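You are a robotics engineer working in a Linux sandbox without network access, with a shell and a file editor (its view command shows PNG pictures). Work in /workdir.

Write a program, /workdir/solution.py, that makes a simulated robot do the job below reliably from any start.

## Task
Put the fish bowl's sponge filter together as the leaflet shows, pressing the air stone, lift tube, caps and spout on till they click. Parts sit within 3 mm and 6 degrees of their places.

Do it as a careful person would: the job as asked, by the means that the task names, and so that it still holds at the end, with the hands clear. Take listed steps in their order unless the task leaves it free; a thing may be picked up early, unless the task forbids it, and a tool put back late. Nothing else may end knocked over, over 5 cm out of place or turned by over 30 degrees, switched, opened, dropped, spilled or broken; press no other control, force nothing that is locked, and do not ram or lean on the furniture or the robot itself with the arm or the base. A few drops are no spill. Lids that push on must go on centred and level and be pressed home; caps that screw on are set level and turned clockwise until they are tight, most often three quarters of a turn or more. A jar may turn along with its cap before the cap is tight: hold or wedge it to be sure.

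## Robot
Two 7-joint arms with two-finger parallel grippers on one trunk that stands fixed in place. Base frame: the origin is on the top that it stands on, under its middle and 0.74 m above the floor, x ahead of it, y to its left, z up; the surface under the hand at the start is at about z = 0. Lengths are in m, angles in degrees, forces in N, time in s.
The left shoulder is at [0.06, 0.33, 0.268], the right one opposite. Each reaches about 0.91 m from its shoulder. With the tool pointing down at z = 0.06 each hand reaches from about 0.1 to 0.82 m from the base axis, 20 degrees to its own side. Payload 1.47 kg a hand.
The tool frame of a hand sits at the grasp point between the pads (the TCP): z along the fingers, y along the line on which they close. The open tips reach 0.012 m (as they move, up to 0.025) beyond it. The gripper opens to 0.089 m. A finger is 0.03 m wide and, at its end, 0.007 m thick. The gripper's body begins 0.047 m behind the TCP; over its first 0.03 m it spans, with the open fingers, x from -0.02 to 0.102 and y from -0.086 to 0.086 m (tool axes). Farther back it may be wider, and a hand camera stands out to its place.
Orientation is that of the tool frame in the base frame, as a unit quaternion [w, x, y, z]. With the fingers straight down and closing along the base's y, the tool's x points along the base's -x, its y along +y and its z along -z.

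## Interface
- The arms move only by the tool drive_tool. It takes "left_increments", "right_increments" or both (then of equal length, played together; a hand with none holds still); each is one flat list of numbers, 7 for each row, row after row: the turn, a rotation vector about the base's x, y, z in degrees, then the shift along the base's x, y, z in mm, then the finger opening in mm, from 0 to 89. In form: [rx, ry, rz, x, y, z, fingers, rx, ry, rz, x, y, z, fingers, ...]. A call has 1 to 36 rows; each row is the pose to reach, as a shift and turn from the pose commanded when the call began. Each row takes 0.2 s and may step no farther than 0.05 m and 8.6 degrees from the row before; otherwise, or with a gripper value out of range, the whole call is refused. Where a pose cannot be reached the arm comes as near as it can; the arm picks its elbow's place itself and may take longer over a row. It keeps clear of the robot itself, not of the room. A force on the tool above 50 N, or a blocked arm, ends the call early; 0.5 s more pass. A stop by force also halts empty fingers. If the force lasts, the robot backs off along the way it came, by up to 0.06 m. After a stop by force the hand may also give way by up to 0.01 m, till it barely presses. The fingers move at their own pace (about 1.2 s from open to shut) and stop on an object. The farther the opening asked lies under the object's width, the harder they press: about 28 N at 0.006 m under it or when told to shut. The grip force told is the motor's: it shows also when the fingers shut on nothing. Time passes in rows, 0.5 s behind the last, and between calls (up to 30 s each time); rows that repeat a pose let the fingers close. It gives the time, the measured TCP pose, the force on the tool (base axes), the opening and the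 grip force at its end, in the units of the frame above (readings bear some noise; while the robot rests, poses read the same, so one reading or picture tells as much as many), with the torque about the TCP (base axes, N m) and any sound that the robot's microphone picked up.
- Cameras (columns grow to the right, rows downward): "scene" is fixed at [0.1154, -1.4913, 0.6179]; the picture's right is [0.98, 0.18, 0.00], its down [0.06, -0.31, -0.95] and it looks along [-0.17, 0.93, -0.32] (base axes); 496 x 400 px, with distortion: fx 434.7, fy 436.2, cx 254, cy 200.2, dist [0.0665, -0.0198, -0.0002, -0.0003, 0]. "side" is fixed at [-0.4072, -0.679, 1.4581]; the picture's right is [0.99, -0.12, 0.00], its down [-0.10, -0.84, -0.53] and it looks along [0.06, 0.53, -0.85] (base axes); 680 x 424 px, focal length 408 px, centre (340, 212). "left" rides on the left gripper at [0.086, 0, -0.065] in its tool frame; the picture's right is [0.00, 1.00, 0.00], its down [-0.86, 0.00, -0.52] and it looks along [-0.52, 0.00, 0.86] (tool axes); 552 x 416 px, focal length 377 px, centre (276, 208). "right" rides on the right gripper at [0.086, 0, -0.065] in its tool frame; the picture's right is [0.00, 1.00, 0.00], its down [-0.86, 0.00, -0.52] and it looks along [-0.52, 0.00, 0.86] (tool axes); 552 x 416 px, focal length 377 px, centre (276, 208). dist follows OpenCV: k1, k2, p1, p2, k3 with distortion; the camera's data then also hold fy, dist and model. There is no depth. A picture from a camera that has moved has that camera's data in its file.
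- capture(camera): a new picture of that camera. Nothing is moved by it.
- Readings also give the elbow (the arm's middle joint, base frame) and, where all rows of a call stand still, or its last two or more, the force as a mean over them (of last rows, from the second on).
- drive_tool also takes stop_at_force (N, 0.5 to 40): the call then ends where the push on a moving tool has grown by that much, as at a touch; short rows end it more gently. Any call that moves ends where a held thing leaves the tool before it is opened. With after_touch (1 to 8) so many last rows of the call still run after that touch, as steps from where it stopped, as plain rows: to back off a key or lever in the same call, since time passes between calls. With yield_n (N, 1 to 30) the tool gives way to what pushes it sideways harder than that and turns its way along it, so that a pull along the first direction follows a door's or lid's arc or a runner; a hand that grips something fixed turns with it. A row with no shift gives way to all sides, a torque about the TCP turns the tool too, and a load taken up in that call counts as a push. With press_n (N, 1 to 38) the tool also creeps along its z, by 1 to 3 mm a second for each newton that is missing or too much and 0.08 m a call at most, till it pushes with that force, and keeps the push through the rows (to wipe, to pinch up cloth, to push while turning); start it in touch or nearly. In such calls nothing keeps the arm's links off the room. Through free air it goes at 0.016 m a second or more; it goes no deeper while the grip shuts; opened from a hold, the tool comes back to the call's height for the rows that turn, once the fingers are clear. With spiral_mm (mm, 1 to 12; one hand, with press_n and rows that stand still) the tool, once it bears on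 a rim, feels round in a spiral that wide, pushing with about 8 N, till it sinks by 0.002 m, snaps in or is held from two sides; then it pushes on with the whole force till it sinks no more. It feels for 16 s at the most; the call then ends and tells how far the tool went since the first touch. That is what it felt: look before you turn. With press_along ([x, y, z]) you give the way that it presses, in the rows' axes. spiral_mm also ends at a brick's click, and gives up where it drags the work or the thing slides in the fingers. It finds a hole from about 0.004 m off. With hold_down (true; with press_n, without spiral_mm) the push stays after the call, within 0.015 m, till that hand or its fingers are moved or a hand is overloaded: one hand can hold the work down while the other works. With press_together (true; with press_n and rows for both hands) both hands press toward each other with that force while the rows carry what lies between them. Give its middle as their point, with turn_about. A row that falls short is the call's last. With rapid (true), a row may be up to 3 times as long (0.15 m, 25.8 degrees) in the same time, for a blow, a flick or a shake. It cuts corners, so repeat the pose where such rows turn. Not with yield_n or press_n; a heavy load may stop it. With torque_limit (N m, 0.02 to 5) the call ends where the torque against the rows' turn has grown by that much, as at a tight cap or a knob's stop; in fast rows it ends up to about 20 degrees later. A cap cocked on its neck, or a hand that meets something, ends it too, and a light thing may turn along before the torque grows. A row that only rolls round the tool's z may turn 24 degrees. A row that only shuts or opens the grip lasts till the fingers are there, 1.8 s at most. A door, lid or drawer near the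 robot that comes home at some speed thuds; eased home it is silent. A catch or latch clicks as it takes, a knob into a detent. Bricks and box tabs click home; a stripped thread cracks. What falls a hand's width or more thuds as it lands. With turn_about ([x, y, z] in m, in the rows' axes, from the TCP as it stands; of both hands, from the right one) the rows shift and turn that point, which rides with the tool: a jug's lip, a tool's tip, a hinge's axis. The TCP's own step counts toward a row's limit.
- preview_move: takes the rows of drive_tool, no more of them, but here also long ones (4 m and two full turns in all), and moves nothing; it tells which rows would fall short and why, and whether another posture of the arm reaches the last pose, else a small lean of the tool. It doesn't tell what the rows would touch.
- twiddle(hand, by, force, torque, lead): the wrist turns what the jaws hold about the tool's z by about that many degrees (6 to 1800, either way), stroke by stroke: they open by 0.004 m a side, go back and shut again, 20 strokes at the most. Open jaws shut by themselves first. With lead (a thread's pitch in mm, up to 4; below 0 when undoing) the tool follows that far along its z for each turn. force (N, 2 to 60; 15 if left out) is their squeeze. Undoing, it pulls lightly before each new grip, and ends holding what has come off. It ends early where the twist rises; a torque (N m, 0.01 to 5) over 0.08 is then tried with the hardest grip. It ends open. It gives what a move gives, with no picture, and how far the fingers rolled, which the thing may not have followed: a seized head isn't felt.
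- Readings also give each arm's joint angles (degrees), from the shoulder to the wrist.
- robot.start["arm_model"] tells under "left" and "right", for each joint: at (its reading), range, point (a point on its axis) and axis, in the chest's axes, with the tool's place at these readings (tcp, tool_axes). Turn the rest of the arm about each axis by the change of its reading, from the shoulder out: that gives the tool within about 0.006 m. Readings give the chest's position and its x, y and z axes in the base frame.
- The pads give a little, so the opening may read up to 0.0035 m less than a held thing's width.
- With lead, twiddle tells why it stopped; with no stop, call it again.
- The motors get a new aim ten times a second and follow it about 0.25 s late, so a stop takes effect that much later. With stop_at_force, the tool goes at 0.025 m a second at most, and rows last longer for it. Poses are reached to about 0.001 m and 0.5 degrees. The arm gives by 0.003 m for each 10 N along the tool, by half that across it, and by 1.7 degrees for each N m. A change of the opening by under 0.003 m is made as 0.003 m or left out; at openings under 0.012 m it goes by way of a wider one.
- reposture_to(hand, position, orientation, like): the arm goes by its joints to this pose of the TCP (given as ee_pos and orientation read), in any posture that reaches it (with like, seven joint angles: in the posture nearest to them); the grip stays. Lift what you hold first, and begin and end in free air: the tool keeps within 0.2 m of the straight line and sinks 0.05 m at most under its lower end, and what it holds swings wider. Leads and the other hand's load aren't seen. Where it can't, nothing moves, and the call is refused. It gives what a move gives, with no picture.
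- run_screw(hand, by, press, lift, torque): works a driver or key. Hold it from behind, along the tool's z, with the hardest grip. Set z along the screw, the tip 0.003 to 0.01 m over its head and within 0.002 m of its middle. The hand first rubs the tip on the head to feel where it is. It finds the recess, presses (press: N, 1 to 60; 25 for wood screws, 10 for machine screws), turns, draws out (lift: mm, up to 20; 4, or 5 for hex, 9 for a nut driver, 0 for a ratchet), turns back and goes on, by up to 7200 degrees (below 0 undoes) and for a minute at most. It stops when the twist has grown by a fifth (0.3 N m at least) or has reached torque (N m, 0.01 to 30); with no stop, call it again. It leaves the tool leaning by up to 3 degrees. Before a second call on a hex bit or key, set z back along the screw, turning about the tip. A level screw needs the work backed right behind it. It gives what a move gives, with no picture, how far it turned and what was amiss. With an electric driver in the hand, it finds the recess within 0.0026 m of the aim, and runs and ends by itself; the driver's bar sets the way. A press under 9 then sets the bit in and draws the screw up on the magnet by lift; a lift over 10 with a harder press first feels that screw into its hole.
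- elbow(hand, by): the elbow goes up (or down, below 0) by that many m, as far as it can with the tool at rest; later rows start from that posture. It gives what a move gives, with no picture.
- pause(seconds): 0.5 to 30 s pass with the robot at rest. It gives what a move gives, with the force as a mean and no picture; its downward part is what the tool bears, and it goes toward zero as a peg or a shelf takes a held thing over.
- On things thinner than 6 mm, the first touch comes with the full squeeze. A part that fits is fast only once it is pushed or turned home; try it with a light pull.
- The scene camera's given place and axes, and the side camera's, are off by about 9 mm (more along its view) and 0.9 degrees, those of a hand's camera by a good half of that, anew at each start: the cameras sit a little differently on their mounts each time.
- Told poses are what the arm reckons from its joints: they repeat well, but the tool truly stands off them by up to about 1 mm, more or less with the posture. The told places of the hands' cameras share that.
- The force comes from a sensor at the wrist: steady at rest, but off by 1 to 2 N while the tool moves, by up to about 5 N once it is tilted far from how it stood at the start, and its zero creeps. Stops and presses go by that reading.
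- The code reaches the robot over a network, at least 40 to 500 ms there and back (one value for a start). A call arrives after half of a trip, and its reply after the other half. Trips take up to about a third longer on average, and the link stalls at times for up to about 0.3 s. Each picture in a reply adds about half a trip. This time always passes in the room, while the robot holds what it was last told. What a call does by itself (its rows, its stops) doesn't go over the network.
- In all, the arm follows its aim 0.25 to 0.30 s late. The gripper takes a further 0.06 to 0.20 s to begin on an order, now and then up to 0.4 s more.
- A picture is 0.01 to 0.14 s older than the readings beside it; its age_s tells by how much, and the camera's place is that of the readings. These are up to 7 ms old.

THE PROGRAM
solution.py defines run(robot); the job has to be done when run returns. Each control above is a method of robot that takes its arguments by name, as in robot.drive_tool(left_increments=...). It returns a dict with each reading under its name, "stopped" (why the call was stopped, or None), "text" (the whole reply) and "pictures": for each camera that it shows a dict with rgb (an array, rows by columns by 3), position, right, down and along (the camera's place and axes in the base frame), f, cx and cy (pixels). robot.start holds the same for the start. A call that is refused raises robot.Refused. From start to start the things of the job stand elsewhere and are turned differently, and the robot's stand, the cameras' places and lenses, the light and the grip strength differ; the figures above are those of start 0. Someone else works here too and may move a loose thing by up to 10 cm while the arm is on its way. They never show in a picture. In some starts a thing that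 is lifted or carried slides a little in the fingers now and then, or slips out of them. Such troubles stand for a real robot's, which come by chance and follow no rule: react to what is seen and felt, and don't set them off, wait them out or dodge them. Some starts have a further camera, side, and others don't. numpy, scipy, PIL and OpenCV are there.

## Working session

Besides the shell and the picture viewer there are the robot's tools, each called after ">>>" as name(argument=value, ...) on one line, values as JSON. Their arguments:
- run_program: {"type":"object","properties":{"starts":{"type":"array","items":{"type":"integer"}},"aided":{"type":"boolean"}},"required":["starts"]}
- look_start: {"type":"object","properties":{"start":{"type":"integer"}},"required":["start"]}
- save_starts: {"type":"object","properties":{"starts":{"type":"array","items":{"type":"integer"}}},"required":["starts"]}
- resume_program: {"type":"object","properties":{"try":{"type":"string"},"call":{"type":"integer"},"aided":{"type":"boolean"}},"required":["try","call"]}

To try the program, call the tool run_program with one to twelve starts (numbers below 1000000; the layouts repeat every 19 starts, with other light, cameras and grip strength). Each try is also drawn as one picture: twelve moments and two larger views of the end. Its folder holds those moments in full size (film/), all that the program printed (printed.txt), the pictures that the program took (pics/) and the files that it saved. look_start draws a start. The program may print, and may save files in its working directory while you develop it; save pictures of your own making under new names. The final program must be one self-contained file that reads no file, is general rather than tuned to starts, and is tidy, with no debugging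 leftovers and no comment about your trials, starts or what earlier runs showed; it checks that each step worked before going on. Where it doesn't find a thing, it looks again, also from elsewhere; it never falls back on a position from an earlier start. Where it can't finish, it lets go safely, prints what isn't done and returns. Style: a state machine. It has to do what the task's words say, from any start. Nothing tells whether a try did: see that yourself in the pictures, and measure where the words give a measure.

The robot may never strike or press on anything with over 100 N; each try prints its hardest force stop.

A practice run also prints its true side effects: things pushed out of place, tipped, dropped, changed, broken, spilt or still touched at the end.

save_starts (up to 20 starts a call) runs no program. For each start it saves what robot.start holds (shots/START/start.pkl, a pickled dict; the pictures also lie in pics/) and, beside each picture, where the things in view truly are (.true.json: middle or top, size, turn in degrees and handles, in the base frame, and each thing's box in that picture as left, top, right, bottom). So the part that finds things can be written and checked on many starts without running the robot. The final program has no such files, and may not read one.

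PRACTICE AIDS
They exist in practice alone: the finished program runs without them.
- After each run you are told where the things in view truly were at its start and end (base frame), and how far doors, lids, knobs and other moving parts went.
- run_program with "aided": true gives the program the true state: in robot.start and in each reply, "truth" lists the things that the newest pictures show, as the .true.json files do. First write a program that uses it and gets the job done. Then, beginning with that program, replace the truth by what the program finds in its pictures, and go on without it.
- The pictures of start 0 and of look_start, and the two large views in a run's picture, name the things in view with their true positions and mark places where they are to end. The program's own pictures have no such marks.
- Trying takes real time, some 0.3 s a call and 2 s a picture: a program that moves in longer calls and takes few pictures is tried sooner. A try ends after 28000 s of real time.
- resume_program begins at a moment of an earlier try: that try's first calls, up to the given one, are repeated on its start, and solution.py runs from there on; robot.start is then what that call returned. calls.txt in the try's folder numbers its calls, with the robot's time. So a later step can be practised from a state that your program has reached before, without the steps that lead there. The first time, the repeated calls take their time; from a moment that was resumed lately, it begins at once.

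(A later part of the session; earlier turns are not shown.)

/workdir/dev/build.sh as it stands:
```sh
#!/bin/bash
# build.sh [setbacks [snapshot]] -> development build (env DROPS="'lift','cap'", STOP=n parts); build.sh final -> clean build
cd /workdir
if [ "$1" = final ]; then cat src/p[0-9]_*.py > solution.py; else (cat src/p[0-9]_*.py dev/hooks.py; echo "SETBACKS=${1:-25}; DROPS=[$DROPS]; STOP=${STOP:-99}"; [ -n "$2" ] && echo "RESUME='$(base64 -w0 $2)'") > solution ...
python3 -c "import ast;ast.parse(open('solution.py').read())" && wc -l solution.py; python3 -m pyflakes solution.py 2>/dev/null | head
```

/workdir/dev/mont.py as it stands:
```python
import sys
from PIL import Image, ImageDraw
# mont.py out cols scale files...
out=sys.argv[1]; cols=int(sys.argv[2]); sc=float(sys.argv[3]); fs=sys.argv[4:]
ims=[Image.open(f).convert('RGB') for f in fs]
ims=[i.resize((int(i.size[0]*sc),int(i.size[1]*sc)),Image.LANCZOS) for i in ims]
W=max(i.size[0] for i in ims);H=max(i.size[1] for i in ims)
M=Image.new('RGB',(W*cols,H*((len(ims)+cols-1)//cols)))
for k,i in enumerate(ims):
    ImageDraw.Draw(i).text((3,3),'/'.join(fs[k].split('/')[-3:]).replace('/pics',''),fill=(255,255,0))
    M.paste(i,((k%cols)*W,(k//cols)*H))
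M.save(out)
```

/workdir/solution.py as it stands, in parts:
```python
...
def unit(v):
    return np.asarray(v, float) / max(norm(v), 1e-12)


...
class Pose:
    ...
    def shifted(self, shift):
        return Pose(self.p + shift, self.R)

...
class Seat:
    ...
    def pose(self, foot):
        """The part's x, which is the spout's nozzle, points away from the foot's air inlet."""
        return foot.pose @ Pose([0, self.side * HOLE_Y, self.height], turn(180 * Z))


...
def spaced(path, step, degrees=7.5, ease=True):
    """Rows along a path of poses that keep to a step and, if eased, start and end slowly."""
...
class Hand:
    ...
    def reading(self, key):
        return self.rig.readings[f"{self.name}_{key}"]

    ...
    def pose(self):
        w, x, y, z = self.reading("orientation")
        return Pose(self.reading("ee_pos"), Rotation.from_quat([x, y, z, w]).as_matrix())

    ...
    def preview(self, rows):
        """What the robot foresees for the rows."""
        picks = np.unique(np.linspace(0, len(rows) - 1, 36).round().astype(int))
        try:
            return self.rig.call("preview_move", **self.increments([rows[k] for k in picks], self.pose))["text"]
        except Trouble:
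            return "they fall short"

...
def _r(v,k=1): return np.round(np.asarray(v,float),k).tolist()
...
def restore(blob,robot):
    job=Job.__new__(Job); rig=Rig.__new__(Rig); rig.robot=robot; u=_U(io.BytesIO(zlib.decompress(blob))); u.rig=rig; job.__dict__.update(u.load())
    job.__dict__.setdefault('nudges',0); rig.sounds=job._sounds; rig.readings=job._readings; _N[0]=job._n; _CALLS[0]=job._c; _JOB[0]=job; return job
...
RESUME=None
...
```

```bash
cd /workdir && echo ---143; tail -60 runs/042_start143/log.txt | grep -v "^      #" | cut -c1-170 | tail -42; echo ---146; grep -n "can't get into" runs/042_start146/log.txt | head -1; awk '/get into the open/{exit} {print}' runs/042_start146/log.txt | tail -45 | cut -c1-200; sed -n 264,345p src/p1_motion.py
```

```text
---143
  TROUBLE the spout does not go on
RECOVER  [t 1309 call 668 pic 124 right] spout
    fit spout 1 v [124] sup 0.46 d [1.2, -0.0, 0.0] r [0.1, 0.1, -0.3]
    fit spout 1 v [124] sup 0.31 d [2.4, 0.1, 0.1] r [0.0, -0.0, -0.5]
    fit spout 1 v [124] sup 0.62 d [1.3, -0.2, 5.8] r [0.3, -4.0, -3.7]
    fit spout 1 v [124] sup 0.22 d [0.7, -0.1, -1.2] r [-0.0, -0.4, 0.9]
    fit spout 1 v [124] sup 0.65 d [-6.3, -0.1, 7.5] r [0.4, -19.1, -3.9]
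    fit spout 1 v [124] sup 0.16 d [3.2, 0.0, -3.2] r [-0.1, 7.8, 8.2]
    fit spout 1 v [124] sup 0.32 d [-2.5, -0.3, 1.4] r [0.2, -24.0, -5.3]
  TROUBLE the spout is no longer between the fingers
RECOVER  [t 1309 call 669 pic 125 right] spout
CHECK  [t 1312 call 670 pic 125 right] spout
    fit foot 11 v [125] sup 0.83 d [-0.1, 0.2, -0.2] r [-0.0, 0.0, 0.1]
    fit spout 1 v [125] sup 0.80 d [-0.2, 0.4, 3.1] r [-0.3, 0.6, 4.7]
      overlap spout 0.77
    fit foot 11 v [126, 127] sup 0.87 d [0.0, -0.4, 0.1] r [0.0, 0.0, -0.1]
    fit spout 1 v [126, 127] sup 0.73 d [-0.2, 0.7, 2.3] r [-0.5, 0.4, -0.5]
      overlap spout 0.76
    fit spout 1 v [126, 127] sup 0.67 d [-0.3, 0.7, -5.6] r [-0.5, 0.5, 6.0]
      overlap spout 0.81
    truth [([322.0, 23.0, 138.0], 0, -72.0)]
PUSH  [t 1320 call 677 pic 128 right] spout
CHECK  [t 1352 call 696 pic 128 right] spout
    fit foot 11 v [128] sup 0.88 d [0.2, 0.3, -0.5] r [-0.0, 0.0, -0.0]
    fit spout 1 v [128] sup 0.75 d [-0.4, 0.1, 1.9] r [-0.3, 0.4, 4.4]
      overlap spout 0.76
    fit foot 11 v [129, 130] sup 0.86 d [-0.0, -0.2, 0.3] r [0.0, -0.0, -0.0]
    fit spout 1 v [129, 130] sup 0.71 d [-0.2, 0.5, 1.3] r [0.0, -0.7, -1.9]
      overlap spout 0.73
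    fit spout 1 v [129, 130] sup 0.40 d [-0.2, 0.5, -0.4] r [-0.4, 0.1, 3.0]
      overlap spout 0.67
    truth [([322.0, 23.0, 137.0], 0, -72.0)]
CHOOSE  [t 1360 call 703 pic 131 right] spout
REVIEW  [t 1360 call 703 pic 131 right] spout
    fit foot 12 v [131, 132] sup 0.87 d [-0.4, 0.1, 0.3] r [-0.0, -0.0, 0.1]
    fit cap 1 v [131, 132] sup 0.98 d [-0.2, 0.3, 0.7] r [0.1, -0.6, -0.0]
      overlap cap 0.70
    fit cap 1 v [131, 132] sup 1.00 d [-0.2, 0.7, 0.6] r [-0.4, -0.3, -0.0]
      overlap cap 0.66
    fit spout 1 v [131, 132] sup 0.92 d [-0.3, 0.6, 1.1] r [-0.4, -0.1, 18.0]
      overlap spout 0.92
END t 1380 calls 712 pics 133 setbacks 18 cpu 80
---146
453:  TROUBLE the right arm can't get into the open
      overlap coarse sponge 0.11
  TROUBLE the coarse sponge is no longer between the fingers
RECOVER  [t 592 call 322 pic 65 right] coarse sponge
SURVEY  [t 592 call 322 pic 65 right] coarse sponge
SORT_OUT  [t 603 call 331 pic 68 right] coarse sponge
    fit foot 5 v [65, 66, 67] sup 0.89 d [0.3, 0.2, 0.0] r [0.0, -0.0, 0.0]
    loose [('coarse', [0.17, 0.32]), ('coarse', [0.34, -0.1]), ('fine s', [0.37, -0.19]), ('fine s', [0.28, -0.14]), ('spout', [0.23, 0.05]), ('cap', [0.24, 0.11]), ('cap', [0.22, 0.21])]
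CHOOSE  [t 603 call 331 pic 68 right] coarse sponge
INSPECT  [t 603 call 331 pic 68 right] coarse sponge
      preview (row 6: the arm would meet the other arm; short by 0.018 m and 3.0 degrees; no clear posture reaches the last pose from here; it does with t
      preview (row 10: the arm would meet the other arm; short by 0.008 m and 1.0 degrees; no clear posture reaches the last pose from here; it does with 
      preview (row 15: the arm would meet the other arm; short by 0.02 m and 0.0 degrees; no clear posture reaches the last pose from here; it does with t
      preview (row 1: the arm would meet the other arm; short by 0.047 m and 8.0 degrees; no clear posture reaches the last pose from here; it does with t
      preview (row 6: the arm would meet the other arm; short by 0.012 m and 3.0 degrees; no clear posture reaches the last pose from here; it does with t
      preview (row 9: the arm would meet the other arm; short by 0.019 m and 2.0 degrees; no clear posture reaches the last pose from here; it does with t
      preview (row 16: the arm would meet the other arm; short by 0.013 m and 0.0 degrees; no clear posture reaches the last pose from here; it does with 
      preview (row 1: the arm would meet the other arm; short by 0.071 m and 17.0 degrees; no clear posture reaches the last pose from here; it does with 
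      preview (row 6: the arm would meet the other arm; short by 0.012 m and 3.0 degrees; no clear posture reaches the last pose from here; it does with t
      preview (row 9: the arm would meet the other arm; short by 0.019 m and 2.0 degrees; no clear posture reaches the last pose from here; it does with t
      preview (row 16: the arm would meet the other arm; short by 0.013 m and 0.0 degrees; no clear posture reaches the last pose from here; it does with 
      preview (row 1: the arm would meet the other arm; short by 0.071 m and 17.0 degrees; no clear posture reaches the last pose from here; it does with 
      preview (row 6: the arm would meet the other arm; short by 0.018 m and 3.0 degrees; no clear posture reaches the last pose from here; it does with t
      preview (row 10: the arm would meet the other arm; short by 0.008 m and 1.0 degrees; no clear posture reaches the last pose from here; it does with 
      preview (row 15: the arm would meet the other arm; short by 0.02 m and 0.0 degrees; no clear posture reaches the last pose from here; it does with t
      preview (row 1: the arm would meet the other arm; short by 0.047 m and 8.0 degrees; no clear posture reaches the last pose from here; it does with t
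      preview (row 7: the arm would meet the other arm; short by 0.031 m and 5.0 degrees; another posture of the arm reaches the last pose)
      preview (row 9: the arm would meet the other arm; short by 0.005 m and 0.0 degrees; another posture of the arm reaches the last pose)
    locate coarse sponge [170.8, 321.4, 20.9] tilt 90 worth 0.88
    fit board 1 v [68, 69] sup 1.00 d [-0.3, 0.0, 0.0] r [0.0, 0.0, 0.1]
    truth [([334.0, -98.0, 31.0], 90, -150.0), ([171.0, 322.0, 23.0], 90, 6.0)]
PLAN  [t 617 call 355 pic 70 right] coarse sponge
    plan left SEAT cost 7.3 g2.6 w45+14 lean 56/35 yaw -92/-120 fall 0 held [-5.1, 0.0, 27.7] cpu 14.9
PICK  [t 617 call 355 pic 70 right] coarse sponge
      preview (row 2: the arm would meet the other arm; short by 0.027 m and 2.0 degrees; another posture of the arm reaches the last pose)
      preview (row 2: the arm would meet the other arm; short by 0.015 m and 1.0 degrees; another posture of the arm reaches the last pose)
      preview (row 2: the arm would meet the other arm; short by 0.014 m and 0.0 degrees; another posture of the arm reaches the last pose)
      preview (row 1: the arm would meet the other arm; short by 1.133 m and 80.0 degrees; another posture of the arm reaches the last pose)
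      preview (row 2: the arm would meet the other arm; short by 0.027 m and 2.0 degrees; another posture of the arm reaches the last pose)
      preview (row 2: the arm would meet the other arm; short by 0.016 m and 1.0 degrees; another posture of the arm reaches the last pose)
      preview (row 2: the arm would meet the other arm; short by 0.015 m and 0.0 degrees; another posture of the arm reaches the last pose)
      preview (row 1: the arm would meet the other arm; short by 1.135 m and 80.0 degrees; another posture of the arm reaches the last pose)
      preview (row 2: the arm would meet the other arm; short by 0.007 m and 0.0 degrees; another posture of the arm reaches the last pose)
      preview (row 2: the arm would meet the other arm; short by 0.016 m and 0.0 degrees; another posture of the arm reaches the last pose)
      preview (row 2: the arm would meet the other arm; short by 0.007 m and 0.0 degrees; another posture of the arm reaches the last pose)
      preview (row 2: the arm would meet the other arm; short by 0.016 m and 0.0 degrees; another posture of the arm reaches the last pose)
    def routes(self, goal, joints):
        """Paths to a pose, the wrist turning the way that it has room for."""
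        start = self.pose
        (lean0, yaw0), (lean1, yaw1) = lean_and_yaw(start.R), lean_and_yaw(goal.R)
        bearing = heading(goal.p - self.chain.shoulder) - heading(start.p - self.chain.shoulder)
        roll = (joints[6] - self.joints[6]) * self.side + wrap(bearing)
        sweep = roll + wrap(yaw1 - yaw0 - roll)
        middle = (start.p + goal.p) / 2
        open_air = np.array([0.3, np.clip(middle[1] * self.side, -0.1, 0.1) * self.side, middle[2]])
        for stops in ([(start.p, 0), (goal.p, 1)],
                      [(start.p, 0), (open_air, 0.5), (goal.p, 1)],
                      [(start.p, 0), (open_air, 0), (open_air, 1), (goal.p, 1)]):
            path = []
            for (a, share_a), (b, share_b) in zip(stops, stops[1:]):
                count = 2 + int(max(norm(b - a) / 0.01, abs(sweep * (share_b - share_a)) / 5,
                                    norm(lean1 - lean0) / 3))
                for k in np.linspace(0, 1, count):
                    share = share_a + k * (share_b - share_a)
                    path.append(Pose(self.between(a, b, k),
                                     tool_axes(yaw0 + share * sweep, lean0 + share * (lean1 - lean0))))
            yield path

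    def raised(self, path, relief):
        """The path, lifted over all that stands under it; None where it can't be."""
        skin = np.vstack([self.skin(), self.skin(self.opening)[::3]])
        ceiling = max(self.CEILING, path[0].p[2], path[-1].p[2]) + 0.001
        gaps = np.array([relief.gaps(pose @ skin, self.MARGINS) for pose in path])
        options = np.array([pose.p[2:] for pose in path]) + np.maximum(0, self.MARGINS[0] - gaps)
        needed = np.where(options < ceiling, options, -1).max(1)
        if needed.min() < 0:
            return None
        needed = cv2.dilate(needed[:, None], np.ones((5, 1)))[:, 0]
        heights = np.minimum(np.maximum.accumulate(needed), np.maximum.accumulate(needed[::-1])[::-1])
        return [path[0]] + [pose.shifted((z - pose.p[2]) * Z) for pose, z in zip(path, heights)] + [path[-1]]

    def travel(self, goal, relief):
        """Goes to a pose in free air, over the top of all that is in the way."""
        joints = self.chain.solve(goal)
        if joints is not None:
            if self.load is None and self.contorted():
                self.unwind(goal, relief)
            for remedy in (self.retrace, self.unwind, None):
                if any(self.follow(route, relief) for route in self.routes(goal, joints)):
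                    return
                if remedy is None or "no clear posture" in self.preview([goal]):
                    break
                remedy(goal, relief)
        self.barred.append(goal)
        raise NoWay(f"the {self.name} arm finds no way there")

    def follow(self, path, relief):
        """Drives along a path, lifted as far as it has to be, if the arm can do that."""
        path = self.raised(path, relief)
        if path is None:
            return False
        rows = spaced(path, 0.04 if self.load is None else 0.025)
        if not self.can_follow(rows):
            return False
        if not self.drive(rows + rows[-1:]):
            raise Trouble(f"the {self.name} arm was stopped on its way")
        self.trail = rows[::-1][:14]
        return True

    def retrace(self, goal, relief):
        """Backs out of a tight place along the way that led there."""
        if self.trail and norm(self.trail[0].p - self.pose.p) < 0.05:
            rows = spaced([self.pose] + self.trail, 0.02)
            if all(relief.gap(row @ self.skin(), 0.004) > 0.004 for row in rows[3:]) and self.can_follow(rows):
                self.drive(rows)
        self.trail = []

    def contorted(self):
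        """Whether the elbow has drifted far aside, or a joint close to its end."""
        joints, upright = self.joints, self.chain.solve(self.pose)
        if upright is None or np.abs(joints[[0, 2, 4]]).max() > 140:
            return upright is not None
        return norm(self.chain.forward(joints)[1][3] - self.chain.forward(upright)[1][3]) > 0.17

    def unwind(self, goal, relief):
        """Rises into the open and takes a fresh posture there, turned like the goal."""
        start = self.pose
        spot = np.array([0.3, 0.08 * self.side, 0.33])
```

```bash
cd /workdir && sed -n 345,385p src/p1_motion.py; sed -n 155,200p src/p1_motion.py; awk '/get into the open/{print; exit} {print}' runs/042_start146/log.txt | tail -8 | cut -c1-200; sed -n 454,475p runs/042_start146/log.txt | cut -c1-200; grep -n "parking" src/*.py
```

```text
        spot = np.array([0.3, 0.08 * self.side, 0.33])
        for axes, height in itertools.product((start.R, tool_axes(lean_and_yaw(start.R)[1])), (0.33, start.p[2])):
            turned = [start.blend(Pose(level(spot) + height * Z, axes), k) for k in np.linspace(0, 1, 30)]
            path = [Pose(self.between(start.p, turned[-1].p, k / 29), pose.R) for k, pose in enumerate(turned)]
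            if self.follow(path + [Pose(spot, axes)], relief):
                break
        if self.pose.p[2] < 0.28:
            raise Trouble(f"the {self.name} arm can't get into the open")
        for yaw in (lean_and_yaw(goal.R)[1], 90 * self.side):
            fresh = Pose(spot, tool_axes(yaw))
            joints = self.chain.solve(fresh)
            if joints is not None:
                x, y, z, w = Rotation.from_matrix(fresh.R).as_quat()
                self.rig.call("reposture_to", hand=self.name, position=spot.tolist(),
                              orientation=[float(v) for v in (w, x, y, z)], like=joints.tolist())
                return

    @property
    def parking(self):
        return Pose(level(self.chain.shoulder) + [0.08, 0.46 * self.side, 0.34], tool_axes(-120 * self.side))

    def view_pose(self, target, distance, bearing, slant):
        """The tool's pose that has the camera look at a target from a bearing, slanted from above."""
        along = -(np.sin(np.radians(slant)) * toward(bearing) + np.cos(np.radians(slant)) * Z)
        right = toward(bearing - 90)
        camera = Pose(target - distance * along, np.c_[right, np.cross(along, right), along])
        return camera @ self.mount.inverse()

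    def look(self):
        return View(self.rig.call("capture", camera=self.name)["pictures"][self.name], self)


    def increments(self, rows, origin):
        """Rows in the robot's form; their turns run on past half a circle."""
        values, last = [], np.zeros(3)
        for row in rows:
            vector = turn_vector(row.R @ origin.R.T)
            last = min(vector, vector - 360 * unit(vector), key=lambda v: norm(v - last))
            values += [*last, *(row.p - origin.p) / MM, self.opening / MM]
        return {f"{self.name}_increments": [float(value) for value in values]}

    def drive(self, rows, **options):
        """Plays poses, reckoned from the measured one. Tells whether all of them were reached."""
        origin = self.pose
        while rows:
            batch = list(itertools.takewhile(lambda row: norm(turn_vector(row.R @ origin.R.T)) < 150, rows[:36]))
            reply = self.rig.call("drive_tool", **self.increments(batch, origin), **options)
            if reply["stopped"] or "out of reach" in reply["text"]:
                return False
            origin, rows = batch[-1], rows[len(batch):]
        return True

    def preview(self, rows):
        """What the robot foresees for the rows."""
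        picks = np.unique(np.linspace(0, len(rows) - 1, 36).round().astype(int))
        try:
            return self.rig.call("preview_move", **self.increments([rows[k] for k in picks], self.pose))["text"]
        except Trouble:
            return "they fall short"

    def can_follow(self, rows):
        return "fall short" not in self.preview(rows)

    def move(self, goal, step=0.02, **options):
        """A straight move."""
        guarded = "stop_at_force" in options
        return self.drive(spaced([self.pose, goal], step, ease=not guarded), **options)

    def settle(self, goal, point=(0, 0, 0.02), tolerance=(0.0005, 0.0005, 0.0007)):
        """Takes out what is left between the measured pose and the goal, at a point in the tool's frame."""
        for _ in range(3):
            pose = self.pose
            miss, askew = goal @ point - pose @ point, norm(turn_vector(goal.R @ pose.R.T)) > 1.0
            if norm(miss / tolerance) < 1 and not askew:
                return
            end = goal if askew else pose.shifted(miss)
            self.drive(spaced([pose, end], 0.005, ease=False) + [end])

      preview (row 2: the arm would meet the other arm; short by 0.016 m and 1.0 degrees; another posture of the arm reaches the last pose)
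      preview (row 2: the arm would meet the other arm; short by 0.015 m and 0.0 degrees; another posture of the arm reaches the last pose)
      preview (row 1: the arm would meet the other arm; short by 1.135 m and 80.0 degrees; another posture of the arm reaches the last pose)
      preview (row 2: the arm would meet the other arm; short by 0.007 m and 0.0 degrees; another posture of the arm reaches the last pose)
      preview (row 2: the arm would meet the other arm; short by 0.016 m and 0.0 degrees; another posture of the arm reaches the last pose)
      preview (row 2: the arm would meet the other arm; short by 0.007 m and 0.0 degrees; another posture of the arm reaches the last pose)
      preview (row 2: the arm would meet the other arm; short by 0.016 m and 0.0 degrees; another posture of the arm reaches the last pose)
  TROUBLE the right arm can't get into the open
RECOVER  [t 635 call 369 pic 70 right] coarse sponge
SURVEY  [t 635 call 369 pic 70 right] coarse sponge
      preview (row 2: the arm would meet the other arm; short by 0.022 m and 1.0 degrees; another posture of the arm reaches the last pose)
      preview (row 2: the arm would meet the other arm; short by 0.014 m and 1.0 degrees; another posture of the arm reaches the last pose)
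      preview (row 3: the arm would meet the other arm; short by 0.035 m and 0.0 degrees; another posture of the arm reaches the last pose)
      preview (row 1: the arm would meet the other arm; short by 0.566 m and 36.0 degrees; another posture of the arm reaches the last pose)
      preview (row 2: the arm would meet the other arm; short by 0.022 m and 1.0 degrees; another posture of the arm reaches the last pose)
      preview (row 2: the arm would meet the other arm; short by 0.014 m and 1.0 degrees; another posture of the arm reaches the last pose)
      preview (row 3: the arm would meet the other arm; short by 0.035 m and 0.0 degrees; another posture of the arm reaches the last pose)
      preview (row 1: the arm would meet the other arm; short by 0.566 m and 36.0 degrees; another posture of the arm reaches the last pose)
      preview (row 2: the arm would meet the other arm; short by 0.007 m and 0.0 degrees; another posture of the arm reaches the last pose)
      preview (row 2: the arm would meet the other arm; short by 0.016 m and 0.0 degrees; another posture of the arm reaches the last pose)
      preview (row 2: the arm would meet the other arm; short by 0.007 m and 0.0 degrees; another posture of the arm reaches the last pose)
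      preview (row 2: the arm would meet the other arm; short by 0.016 m and 0.0 degrees; another posture of the arm reaches the last pose)
  TROUBLE the right arm can't get into the open
RECOVER  [t 635 call 381 pic 70 right] coarse sponge
SURVEY  [t 635 call 381 pic 70 right] coarse sponge
      preview (row 2: the arm would meet the other arm; short by 0.021 m and 1.0 degrees; another posture of the arm reaches the last pose)
      preview (row 2: the arm would meet the other arm; short by 0.014 m and 1.0 degrees; another posture of the arm reaches the last pose)
      preview (row 3: the arm would meet the other arm; short by 0.035 m and 0.0 degrees; another posture of the arm reaches the last pose)
      preview (row 1: the arm would meet the other arm; short by 0.566 m and 36.0 degrees; another posture of the arm reaches the last pose)
      preview (row 2: the arm would meet the other arm; short by 0.021 m and 1.0 degrees; another posture of the arm reaches the last pose)
src/p1_motion.py:363:    def parking(self):
src/p5_job.py:88:            self.hand.travel(self.hand.parking, self.bench.airspace())
src/p5_job.py:706:        self.go(self.hand.parking)
src/p5_job.py:763:                    self.go(hand.parking)
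```

View /workdir/runs/042_start146/film.png

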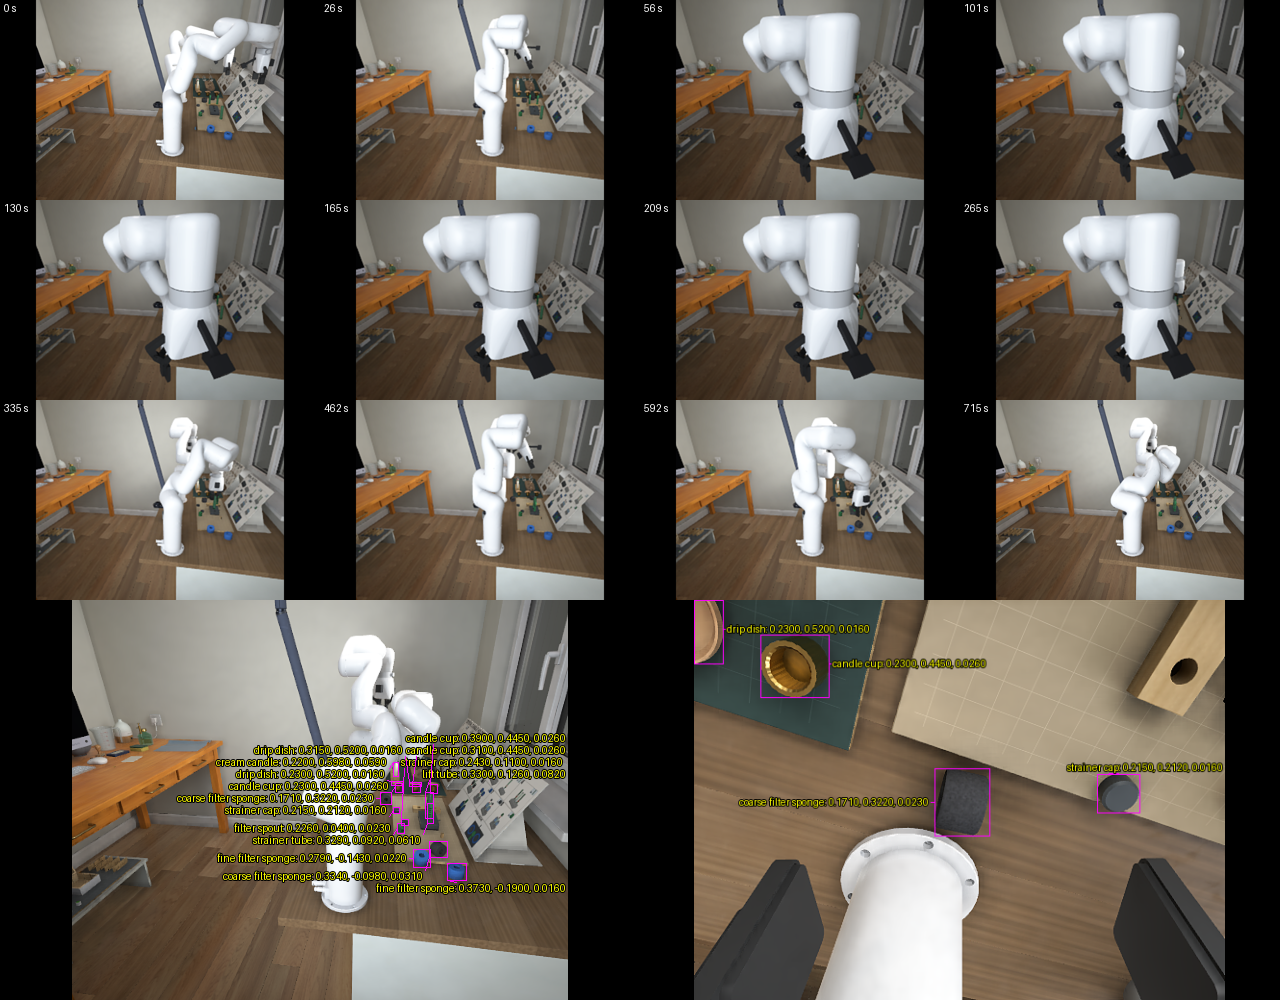

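```bash
cd /workdir && ls runs/042_start146/states | sed -n '55,66p' | tr '\n' ' '; dev/build.sh 38 runs/042_start146/states/0369_survey.pk && cat >> solution.py <<'E'
def run(robot):
    global _LOG
    _LOG=open('log.txt','w')
    job=restore(base64.b64decode(RESUME),robot); h=job.hand
    print(_r(h.pose.p,3),_r(h.pose.R,2),_r(h.joints,0),_r(h.reading('elbow'),3), _r(job.hands[1].pose.p,3), _r(job.hands[1].reading('elbow'),3), len(h.trail))
    for d in itertools.product((-1,0,1),(-1,0,1),(0,1)):
        if any(d):
            t=h.preview(spaced([h.pose,h.pose.shifted(0.08*unit(np.array(d,float)))],0.02))
            print(d, t[t.find('('):][:70] if 'fall short' in t else 'ok')
    for by in (0.1,):
        o=robot.elbow(hand='right',by=by); print(o['text'][-300:]); job.rig.readings.update(o)
    for d in itertools.product((-1,0,1),(-1,0,1),(0,1)):
        if any(d):
            t=h.preview(spaced([h.pose,h.pose.shifted(0.08*unit(np.array(d,float)))],0.02))
            print(d, t[t.find('('):][:70] if 'fall short' in t else 'ok')
E
```

```text
0322_recover.pk 0322_survey.pk 0331_inspect.pk 0331_sort_out.pk 0355_pick.pk 0369_recover.pk 0369_survey.pk 0381_recover.pk 0381_survey.pk 0393_recover.pk 0393_survey.pk 0405_recover.pk 2685 solution.py
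```

>>> resume_program(try="042_start146", call=369, aided=true)

```text
start 146: the program ran to its end; ended at 645 s after 35 calls; force stops 0; side effects: none; picture: runs/043_start146/film.png
truly, at the start (base frame, m): strainer tube middle [0.365, 0.23, 0.055], turned -90.0 degrees; coarse filter sponge middle [0.343, 0.366, 0.025], turned 167.0 degrees; fine filter sponge middle [0.373, -0.19, 0.016], turned 17.0 degrees; strainer tube middle [0.305, 0.23, 0.055], turned -90.0 degrees; coarse filter sponge middle [0.27, 0.304, 0.025], turned -22.0 degrees; fine filter sponge middle [0.279, -0.143, 0.022], turned 105.0 degrees; air stone middle [0.188, -0.12, 0.005], turned 178.0 degrees; lift tube middle [0.365, 0.02, 0.058], turned -90.0 degrees; filter spout middle [0.226, 0.04, 0.023], turned 10.0 degrees; strainer cap middle [0.243, 0.11, 0.016], turned 163.0 degrees; strainer cap middle [0.215, 0.212, 0.016], turned -46.0 degrees; candle cup middle [0.39, 0.445, 0.026], turned -90.0 degrees; filter leaflet middle [0.536, 0.106, 0.133], turned -89.0 degrees; candle cup middle [0.31, 0.445, 0.026], turned -90.0 degrees; drip dish middle [0.4, 0.52, 0.016], turned -90.0 degrees; drip dish middle [0.315, 0.52, 0.016], turned -90.0 degrees
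truly, at the end (base frame, m): strainer tube middle [0.329, 0.092, 0.061], turned -135.0 degrees; coarse filter sponge middle [0.334, -0.098, 0.031], turned -150.0 degrees; fine filter sponge middle [0.373, -0.19, 0.016], turned 17.0 degrees; strainer tube middle [0.33, 0.16, 0.061], turned 179.0 degrees; coarse filter sponge middle [0.171, 0.322, 0.023], turned 6.0 degrees; fine filter sponge middle [0.279, -0.143, 0.022], turned 106.0 degrees; lift tube middle [0.33, 0.126, 0.082], turned 89.0 degrees; filter spout middle [0.226, 0.04, 0.023], turned 10.0 degrees; strainer cap middle [0.243, 0.11, 0.016], turned 163.0 degrees; strainer cap middle [0.215, 0.212, 0.016], turned -46.0 degrees; candle cup middle [0.23, 0.445, 0.026], turned -90.0 degrees; candle cup middle [0.31, 0.445, 0.026], turned -90.0 degrees; drip dish middle [0.23, 0.52, 0.016], turned -90.0 degrees; candle cup middle [0.39, 0.445, 0.026], turned -90.0 degrees; drip dish middle [0.315, 0.52, 0.016], turned -90.0 degrees; cream candle middle [0.22, 0.598, 0.059], turned -90.0 degrees
by 0.012 m and 0.0 deg
(-1, 1, 0) (row 2: the arm would meet the other arm; short by 0.01 m and 0.0 degr
(-1, 1, 1) (row 3: the arm is stretched; short by 0.02 m and 0.0 degrees; no clea
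(0, -1, 0) (row 2: the arm would meet the other arm; short by 0.007 m and 0.0 deg
(0, -1, 1) (row 2: the arm would meet the other arm; short by 0.003 m and 0.0 deg
(0, 0, 1) (row 4: the arm is stretched; short by 0.018 m and 0.0 degrees; no cle
(0, 1, 0) (row 2: the arm is stretched; short by 0.007 m and 0.0 degrees; no cle
(0, 1, 1) (row 2: the arm is stretched; short by 0.007 m and 0.0 degrees; no cle
(1, -1, 0) ok
(1, -1, 1) ok
(1, 0, 0) (row 4: the arm is stretched; short by 0.011 m and 0.0 degrees; no cle
(1, 0, 1) (row 3: the arm is stretched; short by 0.008 m and 0.0 degrees; no cle
(1, 1, 0) (row 2: the arm is stretched; short by 0.007 m and 0.0 degrees; no cle
(1, 1, 1) (row 2: the arm is stretched; short by 0.006 m and 0.0 degrees; no cle
th: 0.0884
right_grasp_force: 0.0
right_joint angles: [68.3, 54.0, 17.9, 44.3, -14.2, 83.1, 60.1]
right_elbow: [0.144, -0.0769, 0.4]
right hand out of reach, approached as far as the arm can: row 1
chest position: [-0.0, 0.0002, 0.2682]
chest axes: [[1.0, 0.0, 0.0], [0.0, 1.0, 0.0], [0.0, 0.0, 1.0]]
(-1, -1, 0) (row 2: the arm would meet the other arm; short by 0.016 m and 0.0 deg
(-1, -1, 1) (row 2: the arm would meet the other arm; short by 0.014 m and 0.0 deg
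(-1, 0, 0) (row 1: the arm would meet the other arm; short by 0.004 m and 0.0 deg
(-1, 0, 1) (row 2: the arm would meet the other arm; short by 0.012 m and 0.0 deg
(-1, 1, 0) (row 2: the arm would meet the other arm; short by 0.007 m and 0.0 deg
(-1, 1, 1) (row 3: the arm is stretched; short by 0.02 m and 0.0 degrees; no clea
(0, -1, 0) (row 2: the arm would meet the other arm; short by 0.007 m and 0.0 deg
(0, -1, 1) (row 2: the arm would meet the other arm; short by 0.003 m and 0.0 deg
(0, 0, 1) (row 4: the arm is stretched; short by 0.017 m and 0.0 degrees; no cle
(0, 1, 0) (row 2: the arm would meet the other arm; short by 0.008 m and 0.0 deg
(0, 1, 1) (row 2: the arm is stretched; short by 0.006 m and 0.0 degrees; no cle
(1, -1, 0) ok
(1, -1, 1) ok
(1, 0, 0) (row 4: the arm is stretched; short by 0.014 m and 0.0 degrees; no cle
(1, 0, 1) (row 3: the arm is stretched; short by 0.005 m and 0.0 degrees; no cle
(1, 1, 0) (row 2: the arm is stretched; short by 0.006 m and 0.0 degrees; no cle
(1, 1, 1) (row 2: the arm is stretched; short by 0.006 m and 0.0 degrees; no cle
```

```bash
cd /workdir && n=$(grep -n "something is on the spot" runs/042_start144/log.txt | head -1 | cut -d: -f1); sed -n "$((n-32)),$((n+32))p" runs/042_start144/log.txt | grep -v "preview\|overlap" | cut -c1-180
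```

```text
      #284 n8 d[-4.8, 22.0, 37.8]  p [424.0, 100.9, 85.6] F [0.4, 0.9, 0.1] w34.4 g4.2   head pan, tilt: [-9.5, 63.9]
ALIGN  [t 535 call 284 pic 53 right] coarse sponge
      #286 n16 d[-98.3, -31.3, 107.6]  p [325.8, 69.7, 192.9] F [0.2, 0.4, 0.2] w34.4 g4.1   head pan, tilt: [-9.5, 63.9]
    fit coarse sponge 1 v [53] sup 0.17 d [1.2, 0.0, -0.1] r [-0.0, -1.1, 0.0]
    fit coarse sponge 1 v [53] sup 0.22 d [1.5, 0.0, -0.1] r [0.0, -1.1, 0.0]
    fit coarse sponge 1 v [53] sup 0.29 d [-1.6, 0.0, 3.9] r [0.1, -8.3, 0.0]
    fit coarse sponge 1 v [53] sup 0.30 d [6.9, 0.0, -5.9] r [-0.2, 2.3, 0.1]
    fit coarse sponge 1 v [53] sup 0.38 d [-0.1, 0.1, -1.0] r [-0.0, -15.1, 0.1]
    fit coarse sponge 1 v [53] sup 0.10 d [6.3, -0.1, -2.1] r [-0.1, -13.3, 0.0]
    fit coarse sponge 1 v [53] sup 0.31 d [-8.0, -0.1, 8.7] r [0.0, 22.7, -0.1]
    fit foot 5 v [53] sup 0.69 d [-0.7, -1.3, -0.9] r [-0.0, -0.0, 0.0]
    fit foot 5 v [53] sup 0.69 d [-0.7, -1.3, -0.9] r [-0.0, -0.0, 0.0]
    fit foot 5 v [53] sup 0.69 d [-0.7, -1.3, -0.9] r [-0.0, -0.0, 0.0]
    fit foot 5 v [53] sup 0.36 d [0.2, -0.3, -0.7] r [-0.0, 0.0, 1.6]
    fit foot 5 v [53] sup 0.27 d [1.0, 0.5, 0.6] r [-0.0, -0.0, -0.8]
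    fit foot 5 v [53] sup 0.68 d [-0.3, -6.3, 0.6] r [-0.0, 0.0, 0.2]
    fit foot 5 v [53] sup 0.47 d [1.5, 3.6, -2.1] r [0.0, -0.0, -0.4]
    fit strainer tube 1 v [53] sup 0.82 d [0.0, -0.1, 0.0] r [-0.3, -0.2, 0.0]
    target [330.5, 58.7, 33.1] held mid [331.6, 59.8, 171.3]
    truth [([332.0, 59.0, 169.0], 77, -111.0), ([203.0, 204.0, 25.0], 0, -7.0)]
SET_DOWN  [t 540 call 287 pic 54 right] coarse sponge
      #289 n11 d[14.2, 129.6, -86.7]  p [339.7, 199.0, 106.7] F [0.1, 0.7, -0.1] w34.4 g3.7   head pan, tilt: [-9.5, 63.9]
    fit coarse sponge 1 v [54] sup 0.20 d [1.1, 0.0, -0.1] r [0.0, -1.4, -0.0]
    fit coarse sponge 1 v [54] sup 0.23 d [1.6, 0.1, -0.1] r [-0.0, -1.1, -0.0]
    fit coarse sponge 1 v [54] sup 0.26 d [-0.4, 0.2, 2.3] r [-0.1, -6.4, 0.1]
    fit coarse sponge 1 v [54] sup 0.26 d [6.3, 0.2, -5.4] r [0.1, 9.9, -0.0]
    fit coarse sponge 1 v [54] sup 0.24 d [-1.9, 0.3, 0.4] r [-0.1, -22.9, 0.1]
    fit coarse sponge 1 v [54] sup 0.25 d [4.9, 0.0, -0.1] r [0.1, -5.3, 0.1]
    fit coarse sponge 1 v [54] sup 0.38 d [-7.8, 0.2, 8.7] r [-0.1, 22.3, 0.2]
      #291 n26 d[0.3, 0.3, -64.5] {'stop_at_force': 3.0} p [340.3, 198.7, 57.2] F [0.2, 0.8, -0.1] w34.4 g4.4   head pan, tilt: [-9.5, 63.9] stopped in row 15 (right hand): FORCE t
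      #292 n13 d[-0.3, 0.6, -15.0] {'stop_at_force': 3.0} p [340.7, 199.5, 56.5] F [0.2, 0.8, -0.1] w34.4 g4.2   head pan, tilt: [-9.5, 63.9] stopped in row 3 (right hand): FORCE t
      #293 n7 d[0.0, 0.0, 40.0]  p [340.1, 199.4, 97.1] F [0.2, 0.8, -0.3] w34.4 g4.4   head pan, tilt: [-9.5, 63.9]
  TROUBLE something is on the spot that looked free
    truth [([340.0, 187.0, 82.0], 76, -139.0), ([203.0, 204.0, 25.0], 0, -7.0)]
RECOVER  [t 552 call 293 pic 55 right] coarse sponge
    fit coarse sponge 1 v [55] sup 0.25 d [0.2, -0.0, -0.1] r [-0.1, -0.5, -0.0]
    fit coarse sponge 1 v [55] sup 0.25 d [0.3, -0.1, -0.2] r [-0.1, -0.8, -0.0]
    fit coarse sponge 1 v [55] sup 0.28 d [0.8, -0.0, -1.3] r [0.0, -2.5, -0.0]
    fit coarse sponge 1 v [55] sup 0.42 d [5.5, 0.1, -4.9] r [0.1, 7.5, -0.1]
    fit coarse sponge 1 v [55] sup 0.34 d [-1.4, -0.0, -2.2] r [0.0, -22.3, -0.0]
    fit coarse sponge 1 v [55] sup 0.22 d [9.7, 0.0, -3.8] r [0.0, -10.6, -0.0]
    fit coarse sponge 1 v [55] sup 0.30 d [-9.6, 0.1, 8.5] r [-0.1, 27.2, 0.2]
SET_DOWN  [t 552 call 294 pic 56 right] coarse sponge
      #296 n5 d[-0.1, -0.1, 9.1]  p [340.2, 199.1, 105.6] F [0.2, 0.8, -0.2] w34.4 g4.7   head pan, tilt: [-9.5, 63.9]
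    fit coarse sponge 1 v [56] sup 0.21 d [0.8, -0.0, -0.1] r [0.1, -1.1, -0.1]
    fit coarse sponge 1 v [56] sup 0.28 d [1.0, 0.1, -0.1] r [0.0, -1.2, -0.1]
    fit coarse sponge 1 v [56] sup 0.31 d [-1.9, 0.2, 3.3] r [-0.0, -10.9, -0.0]
    fit coarse sponge 1 v [56] sup 0.43 d [4.1, -0.1, -2.0] r [-0.0, 3.1, 0.0]
    fit coarse sponge 1 v [56] sup 0.25 d [-0.7, 0.1, -2.4] r [-0.1, -22.7, 0.0]
    fit coarse sponge 1 v [56] sup 0.19 d [6.5, -0.1, -2.7] r [-0.1, -8.0, 0.0]
    fit coarse sponge 1 v [56] sup 0.29 d [-7.9, -0.0, 7.5] r [-0.0, 22.0, 0.1]
      #298 n25 d[-0.2, 0.2, -63.4] {'stop_at_force': 3.0} p [339.9, 199.1, 56.2] F [0.1, 0.8, 0.1] w34.4 g4.1   head pan, tilt: [-9.5, 63.9] stopped in row 15 (right hand): FORCE t
      #299 n7 d[0.1, 0.0, 40.0]  p [339.6, 199.3, 96.9] F [0.2, 0.6, -0.1] w34.4 g4.6   head pan, tilt: [-9.5, 63.9]
  TROUBLE something is on the spot that looked free
    truth [([340.0, 187.0, 82.0], 78, -143.0), ([203.0, 204.0, 25.0], 0, -7.0)]
RECOVER  [t 561 call 299 pic 57 right] coarse sponge
    fit coarse sponge 1 v [57] sup 0.25 d [0.1, -0.1, -0.1] r [-0.1, -0.9, 0.0]
    fit coarse sponge 1 v [57] sup 0.24 d [0.0, -0.1, -0.1] r [-0.0, -0.7, -0.0]
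    fit coarse sponge 1 v [57] sup 0.38 d [2.1, 0.2, -3.4] r [-0.1, 0.4, -0.0]
    fit coarse sponge 1 v [57] sup 0.38 d [5.5, -0.0, -5.4] r [-0.2, 10.3, 0.1]
    fit coarse sponge 1 v [57] sup 0.41 d [0.0, 0.3, -4.6] r [-0.0, -18.8, 0.0]
    fit coarse sponge 1 v [57] sup 0.22 d [8.3, -0.2, -2.7] r [-0.1, -7.9, -0.0]
    fit coarse sponge 1 v [57] sup 0.30 d [-9.9, 0.1, 8.4] r [-0.0, 27.2, 0.1]
SET_DOWN  [t 561 call 300 pic 58 right] coarse sponge
      #302 n5 d[0.4, -0.0, 9.3]  p [339.8, 199.0, 105.6] F [0.2, 0.9, -0.1] w34.4 g4.5   head pan, tilt: [-9.5, 63.9]
```

```bash
cd /workdir && n=$(grep -n "something is on the spot" runs/042_start144/log.txt | head -1 | cut -d: -f1); sed -n "$((n-50)),$((n-32))p" runs/042_start144/log.txt | grep -v "preview\|overlap" | cut -c1-180; python3 dev/mont.py /tmp/m.png 4 0.7 runs/042_start144/ov/{051,052,053,054}.jpg
```

```text
INSPECT  [t 499 call 267 pic 50 right] coarse sponge
      #269 n16 d[148.0, -139.8, -231.8]  p [431.1, 48.7, 128.0] F [0.0, 0.4, -0.3] w88.3 g0.0   head pan, tilt: [-9.5, 63.9]
      #272 n21 d[-9.0, 16.9, 30.7]  p [422.2, 66.0, 158.9] F [0.3, 0.1, -0.4] w88.3 g0.0   head pan, tilt: [-9.5, 63.9]
      #273 n15 d[-5.8, 10.9, -30.8]  p [416.2, 76.8, 128.1] F [0.2, 0.2, -0.2] w88.3 g0.1   head pan, tilt: [-9.5, 63.9]
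    locate coarse sponge [435.3, 67.6, 25.7] tilt 36 worth 0.56
    fit board 1 v [50, 51] sup 1.00 d [-1.8, 0.0, -0.0] r [-0.0, 0.0, 0.0]
    truth [([435.0, 67.0, 26.0], 58, 23.0), ([203.0, 204.0, 25.0], 0, -7.0)]
PLAN  [t 515 call 274 pic 52 right] coarse sponge
    plan right SEAT cost 3.0 g1.8 w45+14 lean 31/20 yaw 12/-60 fall 0 held [-3.1, -0.0, 24.2] cpu 0.4
PICK  [t 515 call 274 pic 52 right] coarse sponge
      #276 n11 d[8.8, 24.2, -42.0]  p [424.9, 100.4, 86.1] F [0.2, 0.9, 0.4] w59.5 g0.1   head pan, tilt: [-9.5, 63.9]
    fit coarse sponge 1 v [52] sup 0.42 d [-1.0, -0.2, -0.0] r [0.0, -0.0, 0.0]
      #278 n2 d[-1.0, 0.3, -0.0]  p [424.0, 101.7, 86.1] F [0.4, 0.7, 0.3] w59.5 g0.1   head pan, tilt: [-9.5, 63.9]
      #279 n2 d[-0.1, -1.0, -0.0]  p [424.0, 100.8, 86.3] F [0.5, 1.0, 0.4] w59.5 g0.1   head pan, tilt: [-9.5, 63.9]
      #280 n22 d[5.1, -23.9, -41.5] {'stop_at_force': 3.0} p [429.0, 76.8, 45.3] F [-0.5, 0.4, 1.5] w59.2 g0.1   head pan, tilt: [-9.5, 63.9]
      #281 n2 d[-0.3, 2.1, 2.9]  p [428.7, 79.2, 48.0] F [0.3, 0.9, 0.2] w59.5 g0.1   head pan, tilt: [-9.5, 63.9]
      #282 n3 d[0.0, 0.0, 0.0]  p [428.7, 79.3, 48.1] F [0.3, 1.0, 0.3] w34.4 g3.2   head pan, tilt: [-9.5, 63.9]
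      #284 n8 d[-4.8, 22.0, 37.8]  p [424.0, 100.9, 85.6] F [0.4, 0.9, 0.1] w34.4 g4.2   head pan, tilt: [-9.5, 63.9]
```

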